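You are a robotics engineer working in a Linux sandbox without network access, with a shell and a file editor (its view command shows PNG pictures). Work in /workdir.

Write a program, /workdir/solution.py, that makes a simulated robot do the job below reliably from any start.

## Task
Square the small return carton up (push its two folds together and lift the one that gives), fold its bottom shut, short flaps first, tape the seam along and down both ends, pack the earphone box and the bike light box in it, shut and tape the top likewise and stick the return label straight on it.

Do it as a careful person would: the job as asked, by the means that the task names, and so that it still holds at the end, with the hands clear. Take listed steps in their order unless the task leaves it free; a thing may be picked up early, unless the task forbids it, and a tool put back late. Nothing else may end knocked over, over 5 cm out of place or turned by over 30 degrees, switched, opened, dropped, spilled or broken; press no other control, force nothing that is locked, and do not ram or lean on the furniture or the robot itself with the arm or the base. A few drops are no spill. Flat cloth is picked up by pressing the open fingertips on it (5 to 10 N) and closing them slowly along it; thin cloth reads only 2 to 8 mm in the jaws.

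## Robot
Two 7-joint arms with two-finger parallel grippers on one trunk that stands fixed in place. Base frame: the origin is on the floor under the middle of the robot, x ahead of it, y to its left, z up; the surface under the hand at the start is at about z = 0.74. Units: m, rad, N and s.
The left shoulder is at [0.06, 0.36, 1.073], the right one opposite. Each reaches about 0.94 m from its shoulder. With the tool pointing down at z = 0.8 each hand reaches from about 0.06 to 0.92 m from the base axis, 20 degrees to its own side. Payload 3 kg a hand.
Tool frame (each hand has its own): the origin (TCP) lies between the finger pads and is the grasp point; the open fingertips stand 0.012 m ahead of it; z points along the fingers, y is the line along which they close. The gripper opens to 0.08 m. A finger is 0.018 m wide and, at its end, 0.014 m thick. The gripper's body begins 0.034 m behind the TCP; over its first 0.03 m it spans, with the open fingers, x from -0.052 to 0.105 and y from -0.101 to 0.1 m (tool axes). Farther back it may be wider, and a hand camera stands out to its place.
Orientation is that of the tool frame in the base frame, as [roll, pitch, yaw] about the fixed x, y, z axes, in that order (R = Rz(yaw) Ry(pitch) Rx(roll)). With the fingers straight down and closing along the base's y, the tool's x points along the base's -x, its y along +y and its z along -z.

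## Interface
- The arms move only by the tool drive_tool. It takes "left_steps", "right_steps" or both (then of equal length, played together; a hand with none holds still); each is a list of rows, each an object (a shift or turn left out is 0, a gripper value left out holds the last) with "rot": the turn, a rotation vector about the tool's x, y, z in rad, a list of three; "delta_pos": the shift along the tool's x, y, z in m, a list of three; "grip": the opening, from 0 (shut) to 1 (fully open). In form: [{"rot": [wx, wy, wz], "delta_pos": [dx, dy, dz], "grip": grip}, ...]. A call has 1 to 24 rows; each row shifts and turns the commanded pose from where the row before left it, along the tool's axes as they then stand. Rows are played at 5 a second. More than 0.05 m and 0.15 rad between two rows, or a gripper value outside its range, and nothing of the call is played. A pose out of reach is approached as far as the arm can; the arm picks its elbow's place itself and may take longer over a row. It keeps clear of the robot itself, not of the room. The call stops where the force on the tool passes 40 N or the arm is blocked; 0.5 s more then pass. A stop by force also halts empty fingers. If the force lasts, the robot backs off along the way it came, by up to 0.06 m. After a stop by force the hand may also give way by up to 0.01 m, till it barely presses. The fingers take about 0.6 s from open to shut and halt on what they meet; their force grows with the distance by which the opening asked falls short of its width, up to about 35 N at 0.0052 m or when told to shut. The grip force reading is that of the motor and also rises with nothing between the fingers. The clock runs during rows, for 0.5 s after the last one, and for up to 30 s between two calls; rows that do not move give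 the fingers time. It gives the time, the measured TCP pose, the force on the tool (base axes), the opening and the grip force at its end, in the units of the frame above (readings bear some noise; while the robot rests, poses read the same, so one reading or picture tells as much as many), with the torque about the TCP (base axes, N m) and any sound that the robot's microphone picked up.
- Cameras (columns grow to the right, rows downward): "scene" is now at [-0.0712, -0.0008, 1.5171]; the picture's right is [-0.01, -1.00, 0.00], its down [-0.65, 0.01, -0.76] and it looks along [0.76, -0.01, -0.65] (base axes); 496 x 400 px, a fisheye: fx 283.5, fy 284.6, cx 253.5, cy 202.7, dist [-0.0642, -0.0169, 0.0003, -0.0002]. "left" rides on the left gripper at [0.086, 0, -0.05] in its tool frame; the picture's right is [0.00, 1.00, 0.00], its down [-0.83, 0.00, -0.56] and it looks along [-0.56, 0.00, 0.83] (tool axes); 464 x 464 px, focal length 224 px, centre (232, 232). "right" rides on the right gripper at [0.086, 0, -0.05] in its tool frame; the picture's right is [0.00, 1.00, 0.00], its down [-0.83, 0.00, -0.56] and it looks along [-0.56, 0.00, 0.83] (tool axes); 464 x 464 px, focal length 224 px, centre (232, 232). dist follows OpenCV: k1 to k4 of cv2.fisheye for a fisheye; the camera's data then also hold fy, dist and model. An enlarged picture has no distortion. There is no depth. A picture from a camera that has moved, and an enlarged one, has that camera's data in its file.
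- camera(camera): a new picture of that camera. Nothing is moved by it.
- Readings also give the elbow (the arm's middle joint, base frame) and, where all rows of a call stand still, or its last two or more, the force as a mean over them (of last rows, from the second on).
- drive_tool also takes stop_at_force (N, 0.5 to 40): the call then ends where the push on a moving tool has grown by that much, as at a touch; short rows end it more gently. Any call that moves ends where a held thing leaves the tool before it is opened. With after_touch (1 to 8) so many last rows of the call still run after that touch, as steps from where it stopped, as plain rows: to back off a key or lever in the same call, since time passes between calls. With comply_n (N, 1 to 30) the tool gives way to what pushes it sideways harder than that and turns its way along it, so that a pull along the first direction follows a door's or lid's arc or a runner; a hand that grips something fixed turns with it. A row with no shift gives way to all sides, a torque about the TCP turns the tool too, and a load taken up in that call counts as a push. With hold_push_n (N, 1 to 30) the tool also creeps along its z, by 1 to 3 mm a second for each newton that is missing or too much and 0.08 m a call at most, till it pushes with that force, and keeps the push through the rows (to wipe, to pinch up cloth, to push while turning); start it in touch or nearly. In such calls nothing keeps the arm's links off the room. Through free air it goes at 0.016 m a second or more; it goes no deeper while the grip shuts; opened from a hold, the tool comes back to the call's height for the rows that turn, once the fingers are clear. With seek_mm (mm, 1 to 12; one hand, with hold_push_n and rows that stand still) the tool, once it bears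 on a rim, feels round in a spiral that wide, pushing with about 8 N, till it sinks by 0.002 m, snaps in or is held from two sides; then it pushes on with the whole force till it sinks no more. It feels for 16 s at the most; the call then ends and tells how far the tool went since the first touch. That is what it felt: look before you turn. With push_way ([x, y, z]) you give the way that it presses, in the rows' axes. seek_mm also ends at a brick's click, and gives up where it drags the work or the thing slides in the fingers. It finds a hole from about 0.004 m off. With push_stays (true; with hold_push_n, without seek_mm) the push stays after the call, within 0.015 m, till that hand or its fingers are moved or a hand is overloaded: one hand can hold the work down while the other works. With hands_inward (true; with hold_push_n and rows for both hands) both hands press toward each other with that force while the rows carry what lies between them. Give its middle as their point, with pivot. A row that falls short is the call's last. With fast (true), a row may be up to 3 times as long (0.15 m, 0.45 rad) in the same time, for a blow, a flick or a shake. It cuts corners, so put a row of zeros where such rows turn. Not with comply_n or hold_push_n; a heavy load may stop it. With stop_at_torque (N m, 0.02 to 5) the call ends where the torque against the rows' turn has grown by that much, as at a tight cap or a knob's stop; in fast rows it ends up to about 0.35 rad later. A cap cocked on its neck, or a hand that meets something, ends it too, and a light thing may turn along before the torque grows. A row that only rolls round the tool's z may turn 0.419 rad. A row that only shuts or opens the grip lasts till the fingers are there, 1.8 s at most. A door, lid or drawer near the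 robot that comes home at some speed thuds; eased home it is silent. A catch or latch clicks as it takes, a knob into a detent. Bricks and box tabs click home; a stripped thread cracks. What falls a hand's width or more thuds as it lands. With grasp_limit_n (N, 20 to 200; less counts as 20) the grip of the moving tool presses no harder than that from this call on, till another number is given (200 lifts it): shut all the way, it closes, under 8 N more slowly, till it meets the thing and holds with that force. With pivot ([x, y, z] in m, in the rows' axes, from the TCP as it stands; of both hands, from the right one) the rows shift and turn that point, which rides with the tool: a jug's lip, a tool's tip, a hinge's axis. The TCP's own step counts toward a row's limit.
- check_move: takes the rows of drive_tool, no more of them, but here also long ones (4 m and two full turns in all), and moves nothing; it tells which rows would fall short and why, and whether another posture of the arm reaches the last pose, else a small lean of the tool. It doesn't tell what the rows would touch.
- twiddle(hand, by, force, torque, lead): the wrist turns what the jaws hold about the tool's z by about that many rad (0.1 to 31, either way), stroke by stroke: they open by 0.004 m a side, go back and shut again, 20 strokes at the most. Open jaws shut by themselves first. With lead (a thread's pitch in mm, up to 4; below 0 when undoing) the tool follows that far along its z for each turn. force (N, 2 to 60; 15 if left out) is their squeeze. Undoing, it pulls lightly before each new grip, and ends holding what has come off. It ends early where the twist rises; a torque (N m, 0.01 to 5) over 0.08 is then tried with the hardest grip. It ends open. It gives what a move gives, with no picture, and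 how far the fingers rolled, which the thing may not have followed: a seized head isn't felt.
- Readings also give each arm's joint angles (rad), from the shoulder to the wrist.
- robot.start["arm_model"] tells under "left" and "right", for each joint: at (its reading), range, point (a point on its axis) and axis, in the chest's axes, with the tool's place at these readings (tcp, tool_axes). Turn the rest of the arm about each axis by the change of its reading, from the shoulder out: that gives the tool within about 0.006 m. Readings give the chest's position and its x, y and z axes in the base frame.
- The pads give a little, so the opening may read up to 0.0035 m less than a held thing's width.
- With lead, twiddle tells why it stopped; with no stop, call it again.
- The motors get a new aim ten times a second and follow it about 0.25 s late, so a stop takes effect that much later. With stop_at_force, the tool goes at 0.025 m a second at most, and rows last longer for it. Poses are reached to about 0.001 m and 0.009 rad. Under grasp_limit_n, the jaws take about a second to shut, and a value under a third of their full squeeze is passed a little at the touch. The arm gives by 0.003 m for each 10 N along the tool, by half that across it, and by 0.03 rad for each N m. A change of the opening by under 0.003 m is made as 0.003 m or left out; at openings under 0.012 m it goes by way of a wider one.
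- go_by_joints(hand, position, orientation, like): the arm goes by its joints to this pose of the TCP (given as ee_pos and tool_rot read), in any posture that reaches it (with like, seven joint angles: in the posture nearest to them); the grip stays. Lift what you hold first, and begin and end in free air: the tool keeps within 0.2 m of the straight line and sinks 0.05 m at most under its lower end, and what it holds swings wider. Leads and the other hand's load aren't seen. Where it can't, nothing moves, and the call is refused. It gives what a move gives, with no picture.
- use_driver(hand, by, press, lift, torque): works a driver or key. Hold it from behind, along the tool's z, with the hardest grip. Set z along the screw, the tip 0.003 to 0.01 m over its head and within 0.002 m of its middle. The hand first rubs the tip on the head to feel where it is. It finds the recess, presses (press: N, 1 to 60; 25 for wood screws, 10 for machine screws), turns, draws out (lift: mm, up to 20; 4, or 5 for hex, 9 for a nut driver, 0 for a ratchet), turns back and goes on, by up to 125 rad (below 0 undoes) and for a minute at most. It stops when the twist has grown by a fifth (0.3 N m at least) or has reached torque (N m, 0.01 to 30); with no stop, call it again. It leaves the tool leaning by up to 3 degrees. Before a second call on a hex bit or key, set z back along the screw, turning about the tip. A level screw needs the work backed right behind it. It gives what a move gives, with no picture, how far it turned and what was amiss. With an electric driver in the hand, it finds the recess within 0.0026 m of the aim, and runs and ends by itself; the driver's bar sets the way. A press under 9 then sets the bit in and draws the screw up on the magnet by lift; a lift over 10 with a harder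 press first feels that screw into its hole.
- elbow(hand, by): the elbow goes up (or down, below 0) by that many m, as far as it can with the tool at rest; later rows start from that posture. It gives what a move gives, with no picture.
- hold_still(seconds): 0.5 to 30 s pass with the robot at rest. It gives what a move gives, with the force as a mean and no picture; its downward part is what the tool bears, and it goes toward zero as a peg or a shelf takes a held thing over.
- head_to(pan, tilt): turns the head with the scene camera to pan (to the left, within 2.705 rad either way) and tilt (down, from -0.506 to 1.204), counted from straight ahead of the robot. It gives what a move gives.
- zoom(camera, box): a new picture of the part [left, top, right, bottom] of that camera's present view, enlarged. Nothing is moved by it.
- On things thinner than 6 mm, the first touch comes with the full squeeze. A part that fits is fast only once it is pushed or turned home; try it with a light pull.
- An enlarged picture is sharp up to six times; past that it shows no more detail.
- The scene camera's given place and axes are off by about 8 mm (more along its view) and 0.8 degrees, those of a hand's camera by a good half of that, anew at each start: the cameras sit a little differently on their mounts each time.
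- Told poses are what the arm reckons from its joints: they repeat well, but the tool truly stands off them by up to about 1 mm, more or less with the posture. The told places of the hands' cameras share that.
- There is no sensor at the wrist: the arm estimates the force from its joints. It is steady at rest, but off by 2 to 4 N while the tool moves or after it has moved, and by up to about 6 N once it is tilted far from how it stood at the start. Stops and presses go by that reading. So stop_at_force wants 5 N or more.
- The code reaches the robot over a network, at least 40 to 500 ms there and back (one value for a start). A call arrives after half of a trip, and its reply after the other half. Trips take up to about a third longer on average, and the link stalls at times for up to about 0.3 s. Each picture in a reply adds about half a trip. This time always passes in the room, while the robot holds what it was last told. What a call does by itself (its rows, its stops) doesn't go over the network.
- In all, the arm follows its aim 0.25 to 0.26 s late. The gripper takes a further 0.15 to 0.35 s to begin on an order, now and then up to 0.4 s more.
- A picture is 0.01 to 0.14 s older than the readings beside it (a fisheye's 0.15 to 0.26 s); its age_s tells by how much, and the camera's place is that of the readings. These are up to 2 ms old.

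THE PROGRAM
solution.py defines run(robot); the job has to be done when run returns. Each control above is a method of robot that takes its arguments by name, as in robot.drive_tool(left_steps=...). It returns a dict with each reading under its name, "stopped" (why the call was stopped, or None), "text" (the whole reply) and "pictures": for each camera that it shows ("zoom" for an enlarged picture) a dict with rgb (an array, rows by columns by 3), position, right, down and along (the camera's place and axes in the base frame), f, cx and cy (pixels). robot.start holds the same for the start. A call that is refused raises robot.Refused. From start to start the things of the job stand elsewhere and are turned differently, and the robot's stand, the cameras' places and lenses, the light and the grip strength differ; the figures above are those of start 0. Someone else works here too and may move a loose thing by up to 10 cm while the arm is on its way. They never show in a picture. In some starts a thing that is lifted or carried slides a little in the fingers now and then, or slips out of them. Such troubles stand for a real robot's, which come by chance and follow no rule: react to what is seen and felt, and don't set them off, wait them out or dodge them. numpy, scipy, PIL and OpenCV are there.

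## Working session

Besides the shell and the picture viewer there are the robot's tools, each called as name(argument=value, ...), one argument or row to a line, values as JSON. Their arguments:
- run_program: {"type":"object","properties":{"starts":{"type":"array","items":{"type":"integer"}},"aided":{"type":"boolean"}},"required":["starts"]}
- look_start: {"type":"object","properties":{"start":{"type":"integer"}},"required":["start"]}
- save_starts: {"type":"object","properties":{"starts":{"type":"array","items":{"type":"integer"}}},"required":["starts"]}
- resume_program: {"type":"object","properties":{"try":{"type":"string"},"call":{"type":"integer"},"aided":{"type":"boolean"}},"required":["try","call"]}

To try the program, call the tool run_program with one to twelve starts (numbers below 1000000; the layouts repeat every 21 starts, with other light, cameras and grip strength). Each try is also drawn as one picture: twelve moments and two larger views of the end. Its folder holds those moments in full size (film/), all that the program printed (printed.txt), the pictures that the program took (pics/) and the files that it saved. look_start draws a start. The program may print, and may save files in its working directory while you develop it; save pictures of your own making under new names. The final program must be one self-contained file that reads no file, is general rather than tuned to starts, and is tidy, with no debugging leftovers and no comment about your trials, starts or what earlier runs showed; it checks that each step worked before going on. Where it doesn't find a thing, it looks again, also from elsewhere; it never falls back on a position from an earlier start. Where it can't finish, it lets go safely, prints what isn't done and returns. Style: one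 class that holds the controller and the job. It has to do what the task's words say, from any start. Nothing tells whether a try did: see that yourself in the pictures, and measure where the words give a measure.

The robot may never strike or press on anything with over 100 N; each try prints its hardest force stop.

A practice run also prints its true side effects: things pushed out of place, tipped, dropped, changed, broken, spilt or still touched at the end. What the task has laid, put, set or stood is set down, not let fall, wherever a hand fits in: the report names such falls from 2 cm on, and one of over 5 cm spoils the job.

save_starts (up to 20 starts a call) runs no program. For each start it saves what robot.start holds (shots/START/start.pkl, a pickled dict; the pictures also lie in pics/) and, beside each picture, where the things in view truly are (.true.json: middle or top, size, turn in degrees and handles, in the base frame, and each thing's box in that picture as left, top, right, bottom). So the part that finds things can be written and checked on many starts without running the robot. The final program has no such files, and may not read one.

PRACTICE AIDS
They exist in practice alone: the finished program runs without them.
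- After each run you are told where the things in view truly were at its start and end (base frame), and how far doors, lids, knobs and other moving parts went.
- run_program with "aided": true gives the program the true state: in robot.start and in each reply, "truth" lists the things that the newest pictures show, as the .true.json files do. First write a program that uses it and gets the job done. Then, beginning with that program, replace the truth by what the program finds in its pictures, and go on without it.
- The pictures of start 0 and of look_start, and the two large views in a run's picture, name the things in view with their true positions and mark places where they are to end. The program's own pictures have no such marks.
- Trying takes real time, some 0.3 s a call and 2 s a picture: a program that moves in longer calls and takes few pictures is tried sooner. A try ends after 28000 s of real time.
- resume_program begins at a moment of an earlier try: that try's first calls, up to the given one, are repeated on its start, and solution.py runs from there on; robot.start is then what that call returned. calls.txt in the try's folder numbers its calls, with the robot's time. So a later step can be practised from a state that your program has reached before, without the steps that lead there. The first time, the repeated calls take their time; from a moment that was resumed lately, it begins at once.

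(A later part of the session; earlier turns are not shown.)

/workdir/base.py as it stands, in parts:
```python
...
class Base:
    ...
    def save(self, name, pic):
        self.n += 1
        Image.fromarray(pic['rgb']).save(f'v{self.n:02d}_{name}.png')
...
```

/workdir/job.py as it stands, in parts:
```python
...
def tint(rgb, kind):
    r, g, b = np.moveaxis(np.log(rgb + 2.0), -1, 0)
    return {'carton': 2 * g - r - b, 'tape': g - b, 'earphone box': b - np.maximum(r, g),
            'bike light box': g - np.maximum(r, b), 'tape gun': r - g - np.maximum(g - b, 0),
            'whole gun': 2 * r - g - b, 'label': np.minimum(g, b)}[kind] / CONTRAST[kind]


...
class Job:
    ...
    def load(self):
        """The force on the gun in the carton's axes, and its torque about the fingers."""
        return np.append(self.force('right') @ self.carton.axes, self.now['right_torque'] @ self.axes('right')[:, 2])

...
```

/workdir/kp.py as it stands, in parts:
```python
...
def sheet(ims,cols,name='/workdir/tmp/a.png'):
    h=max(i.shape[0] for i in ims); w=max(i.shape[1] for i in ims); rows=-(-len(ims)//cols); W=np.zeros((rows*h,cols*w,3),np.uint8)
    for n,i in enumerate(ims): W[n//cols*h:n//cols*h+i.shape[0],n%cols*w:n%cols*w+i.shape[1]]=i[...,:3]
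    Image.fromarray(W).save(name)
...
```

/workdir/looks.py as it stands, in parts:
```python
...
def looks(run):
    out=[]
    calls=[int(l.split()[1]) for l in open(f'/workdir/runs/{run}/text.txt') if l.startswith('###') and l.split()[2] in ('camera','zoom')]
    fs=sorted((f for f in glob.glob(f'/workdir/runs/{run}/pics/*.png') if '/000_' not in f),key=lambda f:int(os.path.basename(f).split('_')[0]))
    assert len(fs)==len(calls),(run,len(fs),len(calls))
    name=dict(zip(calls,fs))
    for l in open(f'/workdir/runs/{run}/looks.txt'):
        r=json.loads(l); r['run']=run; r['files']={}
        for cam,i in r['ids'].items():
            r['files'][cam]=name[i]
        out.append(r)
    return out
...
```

View /workdir/runs/093_start63/film.png

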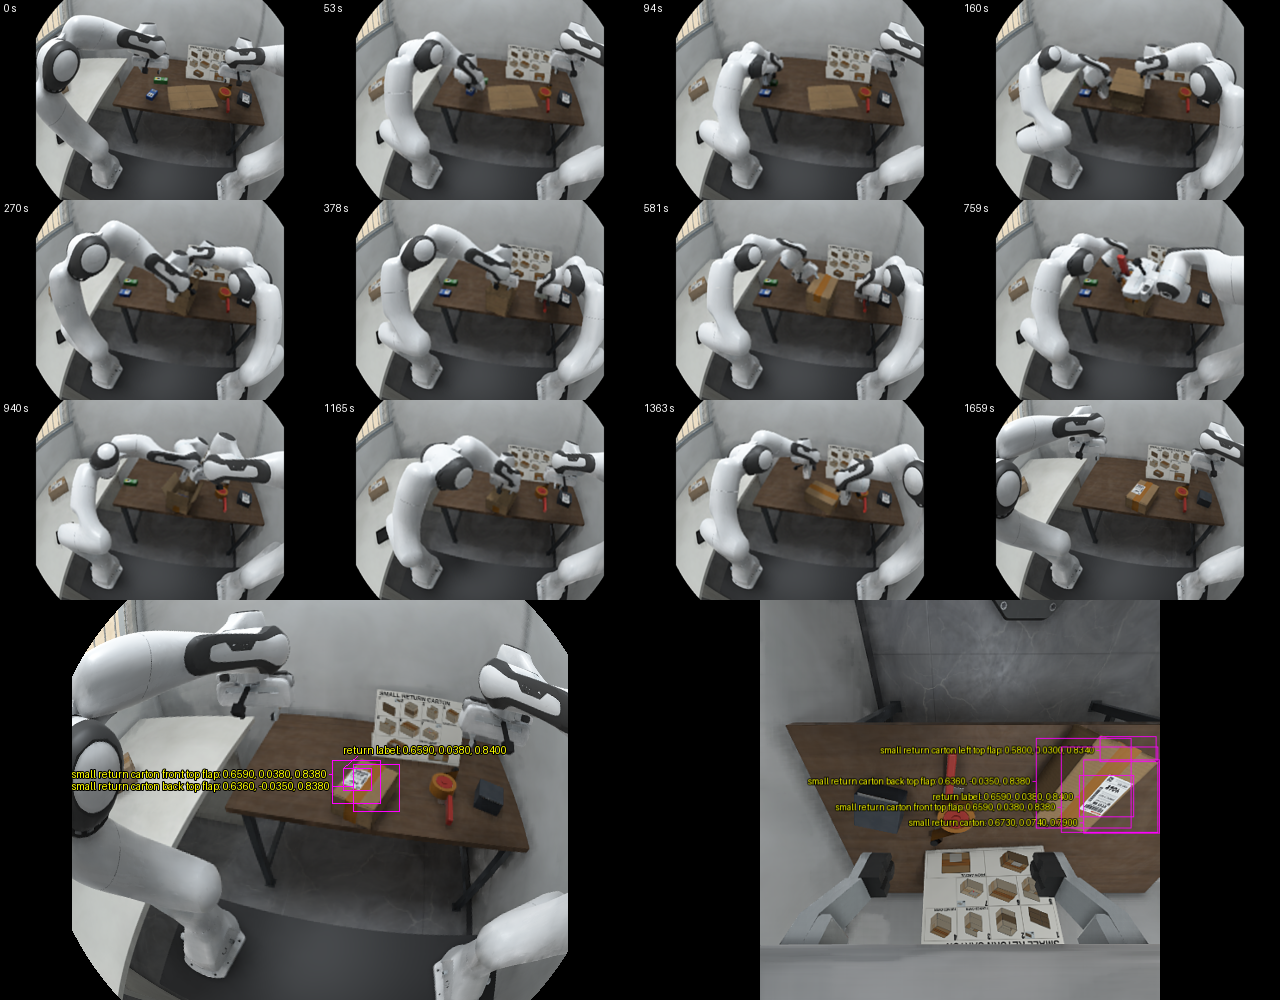

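```bash
cd /workdir && ls runs/093_start63/film; ls runs/093_start63/pics | tail -8; cat kp.py | head -40; cat ends.py; cat runs/093_start63/pics/$(ls runs/093_start63/pics | grep json | tail -1) | head -c 600
```

```text
00_0s.png
01_53s.png
02_94s.png
03_160s.png
04_270s.png
05_378s.png
06_581s.png
07_759s.png
08_940s.png
09_1165s.png
10_1363s.png
11_1659s.png
693_left.json
693_left.png
694_right.json
694_right.png
711_left.json
711_left.png
712_right.json
712_right.png
# offline access to pictures kept by dev runs
import sys; sys.path.insert(0,'/workdir')
from job import *
import pickle, glob, re, os
from PIL import Image
np.set_printoptions(precision=1,suppress=True,linewidth=200)
def kept(run):
    out={}
    for k in pickle.load(open(f'/workdir/runs/{run}/kept.pkl','rb')):
        out[k['call']]=SimpleNamespace(**k,file=f'/workdir/runs/{run}/k{k["call"]:04d}.png')
    return out
def ld(p): p.rgb=np.asarray(Image.open(p.file).convert('RGB'),np.float32); return p
def draw(p,solids,box=None,k=2):
    im=cv2.resize(p.rgb,None,fx=k,fy=k,interpolation=cv2.INTER_CUBIC); im=(255*(np.clip(im,0,255)/255.)**.7).astype(np.uint8)
    if solids:
        w,n,c=outline(p,solids,.003); uv=(project(p,w@np.vstack(solids))+.5)*k-.5
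        for u,v in uv: cv2.circle(im,(int(round(u)),int(round(v))),0,(0,255,255),-1)
    return im if box is None else im[box[1]*k:box[3]*k,box[0]*k:box[2]*k]
def sheet(ims,cols,name='/workdir/tmp/a.png'):
    h=max(i.shape[0] for i in ims); w=max(i.shape[1] for i in ims); rows=-(-len(ims)//cols); W=np.zeros((rows*h,cols*w,3),np.uint8)
    for n,i in enumerate(ims): W[n//cols*h:n//cols*h+i.shape[0],n%cols*w:n%cols*w+i.shape[1]]=i[...,:3]
    Image.fromarray(W).save(name)
def sees(run):
    for l in open(f'/workdir/runs/{run}/log.txt'):
        m=re.match(r'\[\d+ #(\d+)\] see ([a-z ]+) ([\d.-]+) ([\d.-]+)(?: \S+)?: \((\S+) (\S+) (\S+)\) d\[\s*(\S+)\s+(\S+?)\s*\] (\S+)',l)
        if m: g=m.groups(); yield int(g[0]),g[1],vec(float(g[4])+float(g[7])/1e3,float(g[5])+float(g[8])/1e3,float(g[6])+float(g[9]))
def lp(f):
    import json
    j=json.load(open(f[:-3]+'json')); rgb=np.asarray(Image.open(f).convert('RGB'),np.float32)
    return SimpleNamespace(rgb=rgb,f=j['f'],centre=vec(j['cx'],j['cy'])-.5,position=vec(*j['position']),axes=np.array([j['right'],j['down'],j['along']]).T)
import sys; sys.path.insert(0,'/workdir')
from kp import *
ims=[]
for d in sorted(glob.glob(f'/workdir/runs/{sys.argv[1]}_start*')):
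    for f in sorted(glob.glob(d+'/v*_end.png')):
        im=np.asarray(Image.open(f).convert('RGB'))[110:350,112:352]; im=(255*(im/max(np.percentile(im,99),1)).clip(0,1)**.7).astype(np.uint8).copy()
        cv2.putText(im,d.split('start')[1],(3,15),0,.5,(255,255,0),1); ims.append(cv2.resize(im,(200,200),interpolation=cv2.INTER_AREA))
sheet(ims,8)
{"position": [0.4104, -0.1461, 1.1107], "right": [-0.531, 0.8474, 0.0044], "down": [0.5452, 0.3376, 0.7674], "along": [0.6488, 0.4099, -0.6412], "f": 224.1, "cx": 232.0, "cy": 232.0, "age_s": 0.088}
```

```bash
cd /workdir && cat > proof.py <<'EOF'
import sys; sys.path.insert(0,'/workdir')
from kp import *
import json
S=170
def tile(f,box,txt):
    im=np.asarray(Image.open(f).convert('RGB'))[box[1]:box[3],box[0]:box[2]]
    im=(255*(im/max(np.percentile(im,99),1)).clip(0,1)**.7).astype(np.uint8)
    im=cv2.resize(im,(S,S),interpolation=cv2.INTER_AREA).copy(); cv2.putText(im,txt,(3,13),0,.42,(255,255,0),1); return im
ims=[]
for d in sorted(glob.glob(f'/workdir/runs/{sys.argv[1]}_start*'),key=lambda d:int(d.split('start')[1]))[int(sys.argv[2]):int(sys.argv[3])]:
    s=d.split('start')[1]; P={}; fs=sorted(glob.glob(d+'/pics/*.png'),key=lambda f:int(os.path.basename(f).split('_')[0]))
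    for f in fs:
        if 'scene' in f: continue
        j=json.load(open(f[:-3]+'json')); x,y,z=j['position']; a=j['along']
        if 'right' in f and y>-.12:
            for nm,rim in (('bot',.912),('top',.8395)):
                if abs(z-rim-.1517)<.009 and a[0]<-.05 and a[2]<-.97: P[nm+' far']=f
                if abs(z-rim-.12)<.009 and a[0]>.4 and x<.47: P[nm+' near']=f
        if 'left' in f and abs(z-1.041)<.01 and a[1]<-.15 and y<.25: P['in']=f
        if 'right' in f and abs(z-1.184)<.012 and 'in' not in P and a[2]>-.7: P['bot']=f if 'bot far' not in P or 'bot' not in P else P['bot']
    P['end']=fs[-1]
    for k in ('bot far','bot near','in','top far','top near','end'):
        box=(132,110,332,310) if k=='end' else (82,40,382,340)
        ims.append(tile(P[k],box,s+' '+k) if k in P else np.zeros((S,S,3),np.uint8))
sheet(ims,6)
EOF
python3 proof.py 093 0 6; cp tmp/a.png tmp/b.png; python3 proof.py 093 6 11
```

```text
(no output)
```

View /workdir/tmp/b.png

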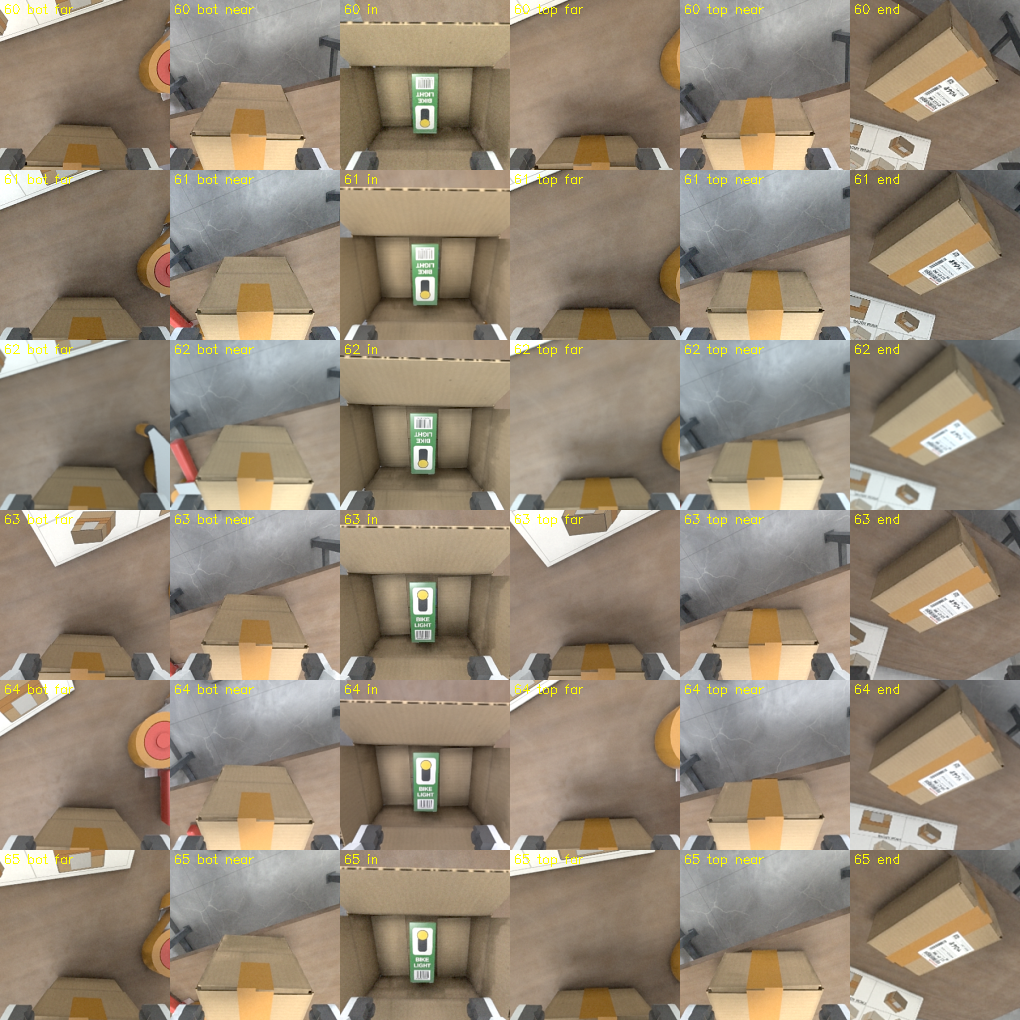

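View /workdir/tmp/a.png

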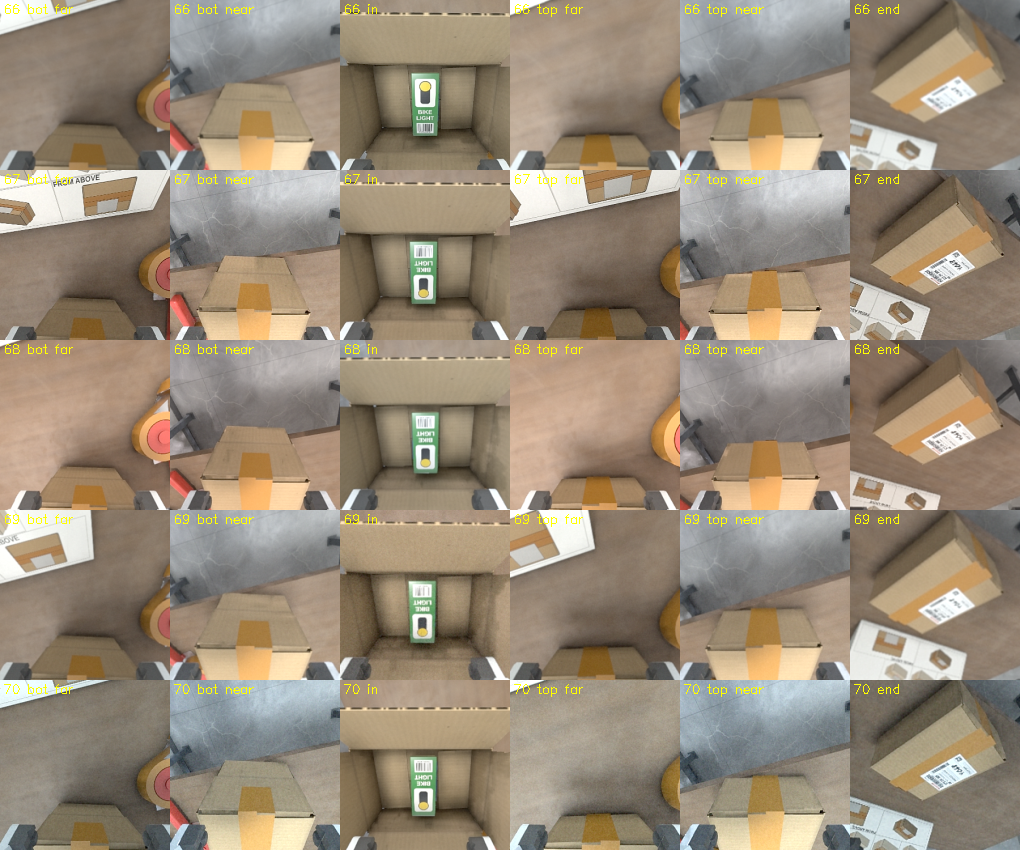

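run_program(
  starts=[71,72,73,74,75,76,77,78,79,80],
)

```text
start 71: the program ran to its end; ended at 1073 s after 477 calls; force stops 0; side effects: none; picture: runs/094_start71/film.png
truly, at the start (base frame, m): earphone box middle [0.896, 0.134, 0.757], turned -43.0 degrees; small return carton inside top [0.625, 0.067, 0.818], turned -80.0 degrees; bike light box middle [0.772, 0.453, 0.76], turned -126.0 degrees; return label middle [0.779, -0.524, 0.815], turned -82.0 degrees; small return carton back bottom flap middle [0.607, -0.089, 0.751], turned to 0.0 degrees (shut 90.0, open 0.0); small return carton left bottom flap middle [0.58, 0.094, 0.748], turned to 0.0 degrees (shut 90.0, open 0.0); small return carton front bottom flap middle [0.582, 0.059, 0.742], turned to 0.0 degrees (shut 90.0, open 0.0); small return carton left wall middle [0.661, 0.108, 0.748], turned to 2.0 degrees (shut 90.0, open 0.0); small return carton back wall middle [0.692, -0.074, 0.751], turned to 178.0 degrees (shut 90.0, open 0.0); red tape gun middle [0.759, -0.287, 0.769], turned 6.0 degrees; small return carton left top flap middle [0.742, 0.122, 0.748], turned to 0.0 degrees (shut 90.0, open 0.0); small return carton back top flap middle [0.777, -0.06, 0.751], turned to 0.0 degrees (shut 90.0, open 0.0); small return carton front top flap middle [0.752, 0.088, 0.742], turned to 0.0 degrees (shut 90.0, open 0.0)
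truly, at the end (base frame, m): small return carton middle [0.662, 0.073, 0.79], turned -19.0 degrees; return label middle [0.65, 0.035, 0.84], turned -109.0 degrees; small return carton left top flap middle [0.571, 0.024, 0.834], turned to 89.9 degrees (shut 90.0, open 0.0); small return carton back top flap middle [0.631, -0.038, 0.838], turned to 90.1 degrees (shut 90.0, open 0.0); small return carton front top flap middle [0.65, 0.037, 0.838], turned to 90.2 degrees (shut 90.0, open 0.0); small return carton back wall middle [0.619, -0.074, 0.79], turned to 92.3 degrees (shut 90.0, open 0.0)
truly, parts that move: small return carton back bottom flap turns from 90 (shut) to 0 (open) degrees: 0 at the start, -7 to 90.1 on the way, 90 at the end; small return carton left bottom flap turns from 90 (shut) to 0 (open) degrees: 0 at the start, 0 to 119.9 on the way, 89.7 at the end; small return carton front bottom flap turns from 90 (shut) to 0 (open) degrees: 0 at the start, -5.6 to 90.1 on the way, 90 at the end; small return carton left wall turns from 90 (shut) to 0 (open) degrees: 2 at the start, 2 to 135 on the way, 87.7 at the end; small return carton back wall turns from 90 (shut) to 0 (open) degrees: 178 at the start, 45 to 178 on the way, 92.3 at the end; small return carton left top flap turns from 90 (shut) to 0 (open) degrees: 0 at the start, 0 to 113.4 on the way, 89.9 at the end; small return carton back top flap turns from 90 (shut) to 0 (open) degrees: 0 at the start, -52.1 to 90.3 on the way, 90.1 at the end; small return carton front top flap turns from 90 (shut) to 0 (open) degrees: 0 at the start, -52 to 90.3 on the way, 90.2 at the end
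Mishap: a short flap has jammed
The carton is packed, taped and labelled.

start 72: the program ran to its end; ended at 1564 s after 588 calls; force stops 0; side effects: none; picture: runs/094_start72/film.png
truly, at the start (base frame, m): small return carton middle [0.695, 0.055, 0.742], turned -90.0 degrees; earphone box middle [0.585, 0.317, 0.757], turned 111.0 degrees; small return carton inside top [0.653, 0.055, 0.818], turned -90.0 degrees; bike light box middle [0.826, 0.333, 0.76], turned -40.0 degrees; return label middle [0.738, -0.475, 0.815], turned -90.0 degrees; small return carton left bottom flap middle [0.613, 0.09, 0.748], turned to 0.0 degrees (shut 90.0, open 0.0); small return carton left wall middle [0.695, 0.09, 0.748], turned to 2.0 degrees (shut 90.0, open 0.0); small return carton front bottom flap middle [0.609, 0.055, 0.742], turned to 0.0 degrees (shut 90.0, open 0.0); small return carton back bottom flap middle [0.609, -0.095, 0.751], turned to 0.0 degrees (shut 90.0, open 0.0); small return carton left top flap middle [0.777, 0.09, 0.748], turned to 0.0 degrees (shut 90.0, open 0.0); small return carton back wall middle [0.695, -0.095, 0.751], turned to 178.0 degrees (shut 90.0, open 0.0); small return carton front top flap middle [0.781, 0.055, 0.742], turned to 0.0 degrees (shut 90.0, open 0.0); red tape gun middle [0.719, -0.312, 0.769], turned 0.0 degrees; small return carton back top flap middle [0.781, -0.095, 0.751], turned to 0.0 degrees (shut 90.0, open 0.0)
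truly, at the end (base frame, m): small return carton middle [0.67, 0.076, 0.79], turned -21.0 degrees; return label middle [0.658, 0.041, 0.84], turned -111.0 degrees; small return carton left top flap middle [0.577, 0.031, 0.834], turned to 89.7 degrees (shut 90.0, open 0.0); small return carton back top flap middle [0.634, -0.033, 0.838], turned to 89.9 degrees (shut 90.0, open 0.0); small return carton front top flap middle [0.657, 0.041, 0.838], turned to 90.0 degrees (shut 90.0, open 0.0)
truly, parts that move: small return carton left bottom flap turns from 90 (shut) to 0 (open) degrees: 0 at the start, -0.1 to 123.4 on the way, 89.7 at the end; small return carton left wall turns from 90 (shut) to 0 (open) degrees: 2 at the start, 2 to 135 on the way, 87.9 at the end; small return carton front bottom flap turns from 90 (shut) to 0 (open) degrees: 0 at the start, -1.9 to 90.3 on the way, 89.9 at the end; small return carton back bottom flap turns from 90 (shut) to 0 (open) degrees: 0 at the start, -3.1 to 90.3 on the way, 89.9 at the end; small return carton left top flap turns from 90 (shut) to 0 (open) degrees: 0 at the start, -0.5 to 119.6 on the way, 89.7 at the end; small return carton back wall turns from 90 (shut) to 0 (open) degrees: 178 at the start, 45 to 178 on the way, 92.1 at the end; small return carton front top flap turns from 90 (shut) to 0 (open) degrees: 0 at the start, -51.3 to 90.2 on the way, 90 at the end; small return carton back top flap turns from 90 (shut) to 0 (open) degrees: 0 at the start, -52.6 to 90.3 on the way, 89.9 at the end
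The carton is packed, taped and labelled.

start 73: the program ran to its end; ended at 1531 s after 634 calls; force stops 1, the hardest at 40 N; side effects: none; picture: runs/094_start73/film.png
truly, at the start (base frame, m): earphone box middle [0.776, 0.346, 0.757], turned -1.0 degrees; small return carton inside top [0.685, 0.118, 0.818], turned -106.0 degrees; bike light box middle [0.922, 0.302, 0.76], turned 164.0 degrees; return label middle [0.749, -0.492, 0.815], turned -74.0 degrees; small return carton right bottom flap middle [0.596, -0.049, 0.744], turned to -0.0 degrees (shut 90.0, open 0.0); small return carton back bottom flap middle [0.602, -0.014, 0.751], turned to 0.0 degrees (shut 90.0, open 0.0); small return carton right wall middle [0.675, -0.072, 0.744], turned to 2.0 degrees (shut 90.0, open 0.0); small return carton back wall middle [0.685, -0.038, 0.751], turned to 178.0 degrees (shut 90.0, open 0.0); red tape gun middle [0.76, -0.252, 0.769], turned 4.0 degrees; small return carton left bottom flap middle [0.656, 0.163, 0.748], turned to 0.0 degrees (shut 90.0, open 0.0); small return carton back top flap middle [0.768, -0.061, 0.751], turned to 0.0 degrees (shut 90.0, open 0.0); small return carton front bottom flap middle [0.643, 0.13, 0.742], turned to 0.0 degrees (shut 90.0, open 0.0); small return carton left wall middle [0.735, 0.14, 0.748], turned to 2.0 degrees (shut 90.0, open 0.0); small return carton left top flap middle [0.815, 0.118, 0.748], turned to 0.0 degrees (shut 90.0, open 0.0)
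truly, at the end (base frame, m): small return carton middle [0.666, 0.082, 0.79], turned -20.0 degrees; return label middle [0.654, 0.046, 0.84], turned -110.0 degrees; small return carton left top flap middle [0.574, 0.036, 0.835], turned to 89.7 degrees (shut 90.0, open 0.0); small return carton front top flap middle [0.653, 0.046, 0.838], turned to 89.9 degrees (shut 90.0, open 0.0); small return carton back top flap middle [0.632, -0.028, 0.838], turned to 89.9 degrees (shut 90.0, open 0.0); small return carton left wall middle [0.537, 0.048, 0.79], turned to 87.8 degrees (shut 90.0, open 0.0)
truly, parts that move: small return carton right bottom flap turns from 90 (shut) to 0 (open) degrees: -0 at the start, -0.2 to 116.9 on the way, 89.7 at the end; small return carton back bottom flap turns from 90 (shut) to 0 (open) degrees: 0 at the start, -4.3 to 90.3 on the way, 89.9 at the end; small return carton right wall turns from 90 (shut) to 0 (open) degrees: 2 at the start, 2 to 92.6 on the way, 87.8 at the end; small return carton back wall turns from 90 (shut) to 0 (open) degrees: 178 at the start, 45 to 178 on the way, 92.2 at the end; small return carton left bottom flap turns from 90 (shut) to 0 (open) degrees: 0 at the start, 0 to 120.6 on the way, 89.7 at the end; small return carton back top flap turns from 90 (shut) to 0 (open) degrees: 0 at the start, -53.3 to 90.3 on the way, 89.9 at the end; small return carton front bottom flap turns from 90 (shut) to 0 (open) degrees: 0 at the start, -3.6 to 90.3 on the way, 89.9 at the end; small return carton left wall turns from 90 (shut) to 0 (open) degrees: 2 at the start, 2 to 135 on the way, 87.8 at the end
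Mishap: stopped in row 12 (left hand): the force on the tool passed its limit at 40 N (the readings are from after the stop); the commanded pose is now the measured one
The carton is packed, taped and labelled.

start 74: the program ran to its end; ended at 1137 s after 521 calls; force stops 0; side effects: none; picture: runs/094_start74/film.png
truly, at the start (base frame, m): small return carton middle [0.695, 0.105, 0.742], turned -90.0 degrees; earphone box middle [0.714, 0.309, 0.757], turned 180.0 degrees; small return carton inside top [0.653, 0.105, 0.818], turned -90.0 degrees; bike light box middle [0.806, 0.388, 0.76], turned -151.0 degrees; return label middle [0.715, -0.417, 0.815], turned -117.0 degrees; red tape gun middle [0.722, -0.214, 0.769], turned -1.0 degrees; small return carton back bottom flap middle [0.609, -0.044, 0.751], turned to 0.0 degrees (shut 90.0, open 0.0); small return carton left bottom flap middle [0.612, 0.141, 0.748], turned to 0.0 degrees (shut 90.0, open 0.0); small return carton back wall middle [0.695, -0.044, 0.751], turned to 178.0 degrees (shut 90.0, open 0.0); small return carton front bottom flap middle [0.609, 0.105, 0.742], turned to 0.0 degrees (shut 90.0, open 0.0); small return carton back top flap middle [0.781, -0.045, 0.751], turned to 0.0 degrees (shut 90.0, open 0.0); small return carton left wall middle [0.695, 0.141, 0.748], turned to 2.0 degrees (shut 90.0, open 0.0); label feeder middle [0.745, -0.432, 0.777], turned -117.0 degrees; small return carton left top flap middle [0.777, 0.14, 0.748], turned to 0.0 degrees (shut 90.0, open 0.0); small return carton front top flap middle [0.781, 0.105, 0.742], turned to 0.0 degrees (shut 90.0, open 0.0); carton leaflet middle [1.048, -0.082, 0.873], turned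 -88.0 degrees
truly, at the end (base frame, m): small return carton middle [0.66, 0.083, 0.79], turned -18.0 degrees; return label middle [0.648, 0.045, 0.84], turned -108.0 degrees; small return carton left top flap middle [0.569, 0.034, 0.834], turned to 89.9 degrees (shut 90.0, open 0.0); small return carton front top flap middle [0.648, 0.047, 0.838], turned to 90.2 degrees (shut 90.0, open 0.0); small return carton back top flap middle [0.63, -0.028, 0.838], turned to 90.0 degrees (shut 90.0, open 0.0)
truly, parts that move: small return carton back bottom flap turns from 90 (shut) to 0 (open) degrees: 0 at the start, -3.1 to 90.2 on the way, 89.9 at the end; small return carton left bottom flap turns from 90 (shut) to 0 (open) degrees: 0 at the start, -0.1 to 123.4 on the way, 89.7 at the end; small return carton back wall turns from 90 (shut) to 0 (open) degrees: 178 at the start, 45 to 178 on the way, 92.3 at the end; small return carton front bottom flap turns from 90 (shut) to 0 (open) degrees: 0 at the start, -2.1 to 90.3 on the way, 89.9 at the end; small return carton back top flap turns from 90 (shut) to 0 (open) degrees: 0 at the start, -52.6 to 90.1 on the way, 90 at the end; small return carton left wall turns from 90 (shut) to 0 (open) degrees: 2 at the start, 2 to 135 on the way, 87.7 at the end; small return carton left top flap turns from 90 (shut) to 0 (open) degrees: 0 at the start, -0.4 to 113.3 on the way, 89.9 at the end; small return carton front top flap turns from 90 (shut) to 0 (open) degrees: 0 at the start, -52.1 to 90.3 on the way, 90.2 at the end
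Mishap: stopped in row 20 (right hand): the held thing left the tool; the commanded pose is now the measured one
The carton is packed, taped and labelled.

start 75: the program ran to its end; ended at 1381 s after 614 calls; force stops 0; side effects: none; picture: runs/094_start75/film.png
truly, at the start (base frame, m): small return carton middle [0.695, 0.155, 0.742], turned -90.0 degrees; earphone box middle [0.696, 0.408, 0.757], turned 88.0 degrees; small return carton inside top [0.653, 0.155, 0.818], turned -90.0 degrees; bike light box middle [0.895, 0.309, 0.76], turned 0.0 degrees; return label middle [0.738, -0.375, 0.815], turned -90.0 degrees; small return carton left bottom flap middle [0.613, 0.19, 0.748], turned to 0.0 degrees (shut 90.0, open 0.0); small return carton front bottom flap middle [0.609, 0.155, 0.742], turned to 0.0 degrees (shut 90.0, open 0.0); small return carton left wall middle [0.695, 0.19, 0.748], turned to 2.0 degrees (shut 90.0, open 0.0); red tape gun middle [0.719, -0.212, 0.769], turned 0.0 degrees; small return carton back bottom flap middle [0.609, 0.005, 0.751], turned to 0.0 degrees (shut 90.0, open 0.0); small return carton back wall middle [0.695, 0.005, 0.751], turned to 178.0 degrees (shut 90.0, open 0.0); small return carton left top flap middle [0.777, 0.19, 0.748], turned to 0.0 degrees (shut 90.0, open 0.0); small return carton front top flap middle [0.781, 0.155, 0.742], turned to 0.0 degrees (shut 90.0, open 0.0); small return carton back top flap middle [0.781, 0.005, 0.751], turned to 0.0 degrees (shut 90.0, open 0.0); label feeder middle [0.771, -0.375, 0.777], turned -90.0 degrees
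truly, at the end (base frame, m): small return carton middle [0.652, 0.118, 0.79], turned -19.0 degrees; return label middle [0.638, 0.082, 0.84], turned -108.0 degrees; small return carton left top flap middle [0.558, 0.069, 0.834], turned to 89.7 degrees (shut 90.0, open 0.0); small return carton front top flap middle [0.64, 0.082, 0.838], turned to 90.0 degrees (shut 90.0, open 0.0); small return carton left wall middle [0.522, 0.081, 0.79], turned to 89.8 degrees (shut 90.0, open 0.0); small return carton back top flap middle [0.616, 0.008, 0.838], turned to 89.9 degrees (shut 90.0, open 0.0)
truly, parts that move: small return carton left bottom flap turns from 90 (shut) to 0 (open) degrees: 0 at the start, 0 to 123.4 on the way, 89.7 at the end; small return carton front bottom flap turns from 90 (shut) to 0 (open) degrees: 0 at the start, 0 to 90.3 on the way, 89.9 at the end; small return carton left wall turns from 90 (shut) to 0 (open) degrees: 2 at the start, 2 to 135 on the way, 89.8 at the end; small return carton back bottom flap turns from 90 (shut) to 0 (open) degrees: 0 at the start, -2.1 to 90.3 on the way, 89.9 at the end; small return carton back wall turns from 90 (shut) to 0 (open) degrees: 178 at the start, 45 to 178 on the way, 90.2 at the end; small return carton left top flap turns from 90 (shut) to 0 (open) degrees: 0 at the start, -0.3 to 118.3 on the way, 89.7 at the end; small return carton front top flap turns from 90 (shut) to 0 (open) degrees: 0 at the start, -52.3 to 90.1 on the way, 90 at the end; small return carton back top flap turns from 90 (shut) to 0 (open) degrees: 0 at the start, -52.8 to 90.3 on the way, 89.9 at the end
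Mishap: stopped in row 7 (left hand): the force on the tool changed by as much as was asked; the commanded pose now lies on the row's line, as far along as the tool got
The carton is packed, taped and labelled.

start 76: the program ran to its end; ended at 1194 s after 535 calls; force stops 0; side effects: none; picture: runs/094_start76/film.png
truly, at the start (base frame, m): earphone box middle [0.706, 0.36, 0.757], turned -84.0 degrees; small return carton inside top [0.644, 0.176, 0.818], turned -95.0 degrees; bike light box middle [0.847, 0.348, 0.76], turned 47.0 degrees; return label middle [0.693, -0.391, 0.815], turned -73.0 degrees; small return carton right bottom flap middle [0.588, -0.005, 0.744], turned to -0.0 degrees (shut 90.0, open 0.0); small return carton back bottom flap middle [0.587, 0.03, 0.751], turned to 0.0 degrees (shut 90.0, open 0.0); small return carton back wall middle [0.673, 0.023, 0.751], turned to 178.0 degrees (shut 90.0, open 0.0); small return carton left bottom flap middle [0.607, 0.214, 0.748], turned to 0.0 degrees (shut 90.0, open 0.0); label feeder middle [0.725, -0.381, 0.777], turned -73.0 degrees; small return carton back top flap middle [0.759, 0.015, 0.751], turned to 0.0 degrees (shut 90.0, open 0.0); small return carton front bottom flap middle [0.6, 0.179, 0.742], turned to 0.0 degrees (shut 90.0, open 0.0); small return carton left wall middle [0.689, 0.207, 0.748], turned to 2.0 degrees (shut 90.0, open 0.0)
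truly, at the end (base frame, m): small return carton middle [0.66, 0.08, 0.79], turned -19.0 degrees; return label middle [0.649, 0.043, 0.84], turned -109.0 degrees; small return carton left top flap middle [0.568, 0.031, 0.834], turned to 89.7 degrees (shut 90.0, open 0.0); small return carton front top flap middle [0.648, 0.043, 0.838], turned to 89.9 degrees (shut 90.0, open 0.0); small return carton back top flap middle [0.627, -0.031, 0.838], turned to 90.0 degrees (shut 90.0, open 0.0)
truly, parts that move: small return carton right bottom flap turns from 90 (shut) to 0 (open) degrees: -0 at the start, -0.4 to 115.7 on the way, 89.7 at the end; small return carton back bottom flap turns from 90 (shut) to 0 (open) degrees: 0 at the start, -2.2 to 90.3 on the way, 90 at the end; small return carton back wall turns from 90 (shut) to 0 (open) degrees: 178 at the start, 45 to 178 on the way, 91.9 at the end; small return carton left bottom flap turns from 90 (shut) to 0 (open) degrees: 0 at the start, -0.1 to 122.6 on the way, 89.7 at the end; small return carton back top flap turns from 90 (shut) to 0 (open) degrees: 0 at the start, -51.4 to 90.3 on the way, 90 at the end; small return carton front bottom flap turns from 90 (shut) to 0 (open) degrees: 0 at the start, -1.7 to 90.2 on the way, 90 at the end; small return carton left wall turns from 90 (shut) to 0 (open) degrees: 2 at the start, 2 to 135 on the way, 88.1 at the end; small return carton left top flap turns from 90 (shut) to 0 (open) degrees: 0 at the start, 0 to 112 on the way, 89.7 at the end
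Mishap: the tape does not take on the near end
The carton is packed, taped and labelled.

start 77: the program ran to its end; ended at 1016 s after 457 calls; force stops 0; side effects: none; picture: runs/094_start77/film.png
truly, at the start (base frame, m): earphone box middle [0.687, 0.331, 0.757], turned -177.0 degrees; small return carton inside top [0.703, 0.155, 0.818], turned -90.0 degrees; bike light box middle [0.838, 0.404, 0.76], turned -166.0 degrees; return label middle [0.788, -0.375, 0.815], turned -90.0 degrees; small return carton back bottom flap middle [0.659, 0.005, 0.751], turned to 0.0 degrees (shut 90.0, open 0.0); small return carton left bottom flap middle [0.663, 0.19, 0.748], turned to 0.0 degrees (shut 90.0, open 0.0); red tape gun middle [0.769, -0.212, 0.769], turned 0.0 degrees; small return carton front bottom flap middle [0.659, 0.155, 0.742], turned to 0.0 degrees (shut 90.0, open 0.0); small return carton back wall middle [0.745, 0.005, 0.751], turned to 178.0 degrees (shut 90.0, open 0.0); small return carton left wall middle [0.745, 0.19, 0.748], turned to 2.0 degrees (shut 90.0, open 0.0); small return carton back top flap middle [0.831, 0.005, 0.751], turned to 0.0 degrees (shut 90.0, open 0.0); label feeder middle [0.821, -0.375, 0.777], turned -90.0 degrees
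truly, at the end (base frame, m): small return carton middle [0.656, 0.113, 0.79], turned -16.0 degrees; return label middle [0.646, 0.075, 0.84], turned -106.0 degrees; small return carton left top flap middle [0.567, 0.06, 0.834], turned to 89.7 degrees (shut 90.0, open 0.0); small return carton front top flap middle [0.646, 0.076, 0.838], turned to 89.9 degrees (shut 90.0, open 0.0); small return carton left wall middle [0.53, 0.069, 0.79], turned to 88.0 degrees (shut 90.0, open 0.0)
truly, parts that move: small return carton back bottom flap turns from 90 (shut) to 0 (open) degrees: 0 at the start, -4.3 to 90.3 on the way, 90 at the end; small return carton left bottom flap turns from 90 (shut) to 0 (open) degrees: 0 at the start, 0 to 120.3 on the way, 89.7 at the end; small return carton front bottom flap turns from 90 (shut) to 0 (open) degrees: 0 at the start, -3 to 90.3 on the way, 90 at the end; small return carton back wall turns from 90 (shut) to 0 (open) degrees: 178 at the start, 45 to 178 on the way, 92 at the end; small return carton left wall turns from 90 (shut) to 0 (open) degrees: 2 at the start, 2 to 135 on the way, 88 at the end; small return carton back top flap turns from 90 (shut) to 0 (open) degrees: 0 at the start, -51.7 to 90.3 on the way, 90.1 at the end; small return carton left top flap turns from 90 (shut) to 0 (open) degrees: 0 at the start, -0.3 to 113.7 on the way, 89.7 at the end; small return carton front top flap turns from 90 (shut) to 0 (open) degrees: 0 at the start, -52.9 to 89.9 on the way, 89.9 at the end
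The carton is packed, taped and labelled.

start 78: the program ran to its end; ended at 1092 s after 468 calls; force stops 0; side effects: none; picture: runs/094_start78/film.png
truly, at the start (base frame, m): small return carton middle [0.659, 0.18, 0.742], turned -85.0 degrees; earphone box middle [0.685, 0.417, 0.757], turned -38.0 degrees; small return carton inside top [0.617, 0.176, 0.818], turned -85.0 degrees; bike light box middle [0.935, 0.289, 0.76], turned 127.0 degrees; return label middle [0.759, -0.404, 0.815], turned -98.0 degrees; small return carton left bottom flap middle [0.573, 0.207, 0.748], turned to 0.0 degrees (shut 90.0, open 0.0); small return carton left wall middle [0.655, 0.215, 0.748], turned to 2.0 degrees (shut 90.0, open 0.0); small return carton back bottom flap middle [0.587, 0.023, 0.751], turned to 0.0 degrees (shut 90.0, open 0.0); small return carton front bottom flap middle [0.573, 0.172, 0.742], turned to 0.0 degrees (shut 90.0, open 0.0); small return carton back wall middle [0.673, 0.031, 0.751], turned to 178.0 degrees (shut 90.0, open 0.0); small return carton left top flap middle [0.737, 0.223, 0.748], turned to 0.0 degrees (shut 90.0, open 0.0); small return carton back top flap middle [0.759, 0.039, 0.751], turned to 0.0 degrees (shut 90.0, open 0.0); red tape gun middle [0.813, -0.191, 0.769], turned 10.0 degrees; small return carton front top flap middle [0.745, 0.189, 0.742], turned to 0.0 degrees (shut 90.0, open 0.0)
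truly, at the end (base frame, m): small return carton middle [0.661, 0.107, 0.79], turned -19.0 degrees; return label middle [0.649, 0.07, 0.84], turned -109.0 degrees; small return carton left top flap middle [0.569, 0.059, 0.834], turned to 89.9 degrees (shut 90.0, open 0.0); small return carton front top flap middle [0.648, 0.071, 0.838], turned to 90.2 degrees (shut 90.0, open 0.0); small return carton left wall middle [0.533, 0.07, 0.79], turned to 87.8 degrees (shut 90.0, open 0.0)
truly, parts that move: small return carton left bottom flap turns from 90 (shut) to 0 (open) degrees: 0 at the start, 0 to 120.4 on the way, 89.7 at the end; small return carton left wall turns from 90 (shut) to 0 (open) degrees: 2 at the start, 2 to 135 on the way, 87.8 at the end; small return carton back bottom flap turns from 90 (shut) to 0 (open) degrees: 0 at the start, -2.2 to 90.3 on the way, 90 at the end; small return carton front bottom flap turns from 90 (shut) to 0 (open) degrees: 0 at the start, 0 to 90.3 on the way, 90 at the end; small return carton back wall turns from 90 (shut) to 0 (open) degrees: 178 at the start, 45 to 178 on the way, 92.2 at the end; small return carton left top flap turns from 90 (shut) to 0 (open) degrees: 0 at the start, -0.8 to 112.7 on the way, 89.9 at the end; small return carton back top flap turns from 90 (shut) to 0 (open) degrees: 0 at the start, -50.6 to 90 on the way, 89.8 at the end; small return carton front top flap turns from 90 (shut) to 0 (open) degrees: 0 at the start, -51.8 to 90.3 on the way, 90.2 at the end
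The carton is packed, taped and labelled.

start 79: the program ran to its end; ended at 1208 s after 476 calls; force stops 0; side effects: none; picture: runs/094_start79/film.png
truly, at the start (base frame, m): small return carton middle [0.658, 0.023, 0.742], turned -71.0 degrees; earphone box middle [0.874, 0.115, 0.757], turned 29.0 degrees; small return carton inside top [0.618, 0.01, 0.818], turned -71.0 degrees; bike light box middle [0.725, 0.267, 0.76], turned 105.0 degrees; return label middle [0.627, -0.506, 0.815], turned -86.0 degrees; small return carton back bottom flap middle [0.624, -0.146, 0.751], turned to 0.0 degrees (shut 90.0, open 0.0); small return carton back wall middle [0.706, -0.119, 0.751], turned to 178.0 degrees (shut 90.0, open 0.0); red tape gun middle [0.752, -0.32, 0.769], turned -4.0 degrees; small return carton left wall middle [0.646, 0.057, 0.748], turned to 2.0 degrees (shut 90.0, open 0.0); small return carton left top flap middle [0.724, 0.083, 0.748], turned to 0.0 degrees (shut 90.0, open 0.0); small return carton left bottom flap middle [0.568, 0.03, 0.748], turned to 0.0 degrees (shut 90.0, open 0.0); small return carton front bottom flap middle [0.576, -0.005, 0.742], turned to 0.0 degrees (shut 90.0, open 0.0); small return carton back top flap middle [0.788, -0.091, 0.751], turned to 0.0 degrees (shut 90.0, open 0.0); small return carton front top flap middle [0.739, 0.051, 0.742], turned to 0.0 degrees (shut 90.0, open 0.0); label feeder middle [0.66, -0.503, 0.777], turned -86.0 degrees
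truly, at the end (base frame, m): small return carton middle [0.663, 0.074, 0.79], turned -19.0 degrees; return label middle [0.651, 0.036, 0.84], turned -108.0 degrees; small return carton left top flap middle [0.572, 0.025, 0.834], turned to 89.9 degrees (shut 90.0, open 0.0); small return carton back top flap middle [0.631, -0.037, 0.838], turned to 90.1 degrees (shut 90.0, open 0.0); small return carton front top flap middle [0.651, 0.038, 0.838], turned to 90.2 degrees (shut 90.0, open 0.0); small return carton back wall middle [0.619, -0.074, 0.79], turned to 92.3 degrees (shut 90.0, open 0.0)
truly, parts that move: small return carton back bottom flap turns from 90 (shut) to 0 (open) degrees: 0 at the start, -2.1 to 90.3 on the way, 90 at the end; small return carton back wall turns from 90 (shut) to 0 (open) degrees: 178 at the start, 45 to 178 on the way, 92.3 at the end; small return carton left wall turns from 90 (shut) to 0 (open) degrees: 2 at the start, 2 to 135 on the way, 87.7 at the end; small return carton left top flap turns from 90 (shut) to 0 (open) degrees: 0 at the start, 0 to 112.2 on the way, 89.9 at the end; small return carton left bottom flap turns from 90 (shut) to 0 (open) degrees: 0 at the start, 0 to 122.6 on the way, 89.7 at the end; small return carton front bottom flap turns from 90 (shut) to 0 (open) degrees: 0 at the start, -0.4 to 90.3 on the way, 90 at the end; small return carton back top flap turns from 90 (shut) to 0 (open) degrees: 0 at the start, -51.2 to 90.3 on the way, 90.1 at the end; small return carton front top flap turns from 90 (shut) to 0 (open) degrees: 0 at the start, -52.7 to 90.3 on the way, 90.2 at the end
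The carton is packed, taped and labelled.

start 80: the program ran to its end; ended at 1054 s after 456 calls; force stops 0; side effects: none; picture: runs/094_start80/film.png
truly, at the start (base frame, m): earphone box middle [0.776, 0.382, 0.757], turned -17.0 degrees; small return carton inside top [0.658, 0.199, 0.818], turned -104.0 degrees; bike light box middle [0.662, 0.381, 0.76], turned 41.0 degrees; return label middle [0.664, -0.439, 0.815], turned -104.0 degrees; small return carton back bottom flap middle [0.579, 0.063, 0.751], turned to 0.0 degrees (shut 90.0, open 0.0); small return carton left bottom flap middle [0.627, 0.242, 0.748], turned to 0.0 degrees (shut 90.0, open 0.0); small return carton back wall middle [0.663, 0.043, 0.751], turned to 178.0 degrees (shut 90.0, open 0.0); small return carton front bottom flap middle [0.615, 0.209, 0.742], turned to 0.0 degrees (shut 90.0, open 0.0); small return carton left wall middle [0.707, 0.223, 0.748], turned to 2.0 degrees (shut 90.0, open 0.0); small return carton back top flap middle [0.747, 0.023, 0.751], turned to 0.0 degrees (shut 90.0, open 0.0); small return carton left top flap middle [0.787, 0.203, 0.748], turned to 0.0 degrees (shut 90.0, open 0.0); small return carton front top flap middle [0.782, 0.168, 0.742], turned to 0.0 degrees (shut 90.0, open 0.0)
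truly, at the end (base frame, m): small return carton middle [0.663, 0.077, 0.79], turned -19.0 degrees; return label middle [0.651, 0.039, 0.84], turned -109.0 degrees; small return carton left top flap middle [0.571, 0.029, 0.834], turned to 89.9 degrees (shut 90.0, open 0.0); small return carton back top flap middle [0.63, -0.033, 0.838], turned to 90.1 degrees (shut 90.0, open 0.0); small return carton front top flap middle [0.65, 0.041, 0.838], turned to 90.2 degrees (shut 90.0, open 0.0)
truly, parts that move: small return carton back bottom flap turns from 90 (shut) to 0 (open) degrees: 0 at the start, -3.1 to 90.3 on the way, 90 at the end; small return carton left bottom flap turns from 90 (shut) to 0 (open) degrees: 0 at the start, -0.2 to 121.7 on the way, 89.7 at the end; small return carton back wall turns from 90 (shut) to 0 (open) degrees: 178 at the start, 45 to 178 on the way, 92.2 at the end; small return carton front bottom flap turns from 90 (shut) to 0 (open) degrees: 0 at the start, -2.3 to 90.3 on the way, 90 at the end; small return carton left wall turns from 90 (shut) to 0 (open) degrees: 2 at the start, 2 to 135 on the way, 87.8 at the end; small return carton back top flap turns from 90 (shut) to 0 (open) degrees: 0 at the start, -52.2 to 90.3 on the way, 90.1 at the end; small return carton left top flap turns from 90 (shut) to 0 (open) degrees: 0 at the start, 0 to 112.9 on the way, 89.9 at the end; small return carton front top flap turns from 90 (shut) to 0 (open) degrees: 0 at the start, -52 to 90.3 on the way, 90.2 at the end
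The carton is packed, taped and labelled.
```

```bash
cd /workdir && python3 - <<'EOF'
s=open('proof.py').read()
s=s.replace("and y<.25: P['in']=f","""and y<.25:
            P['in']=f
            im=np.asarray(Image.open(f).convert('RGB'),np.float32)[150:300,150:310]
            if (tint(im,'earphone box')>.3).mean()>.04 and 'in1' not in P: P['in1']=f""")
s=s.replace("('bot far','bot near','in',","('bot far','bot near','in1','in',").replace("sheet(ims,6)","sheet(ims,7)").replace("S=170","S=140")
s=s.replace("else (82,40,382,340)","else (132,200,332,400) if 'far' in k else (112,110,352,350)")
open('proof.py','w').write(s)
EOF
python3 proof.py 093 0 11; python3 -c "
from PIL import Image
im=Image.open('tmp/a.png'); o=Image.new('RGB',(980,280))
for k in range(11): o.paste(im.crop((280,140*k,420,140*k+140)),(k%7*140,k//7*140))
o.save('tmp/c.png')"; python3 proof.py 094 0 10
```

```text
(no output)
```

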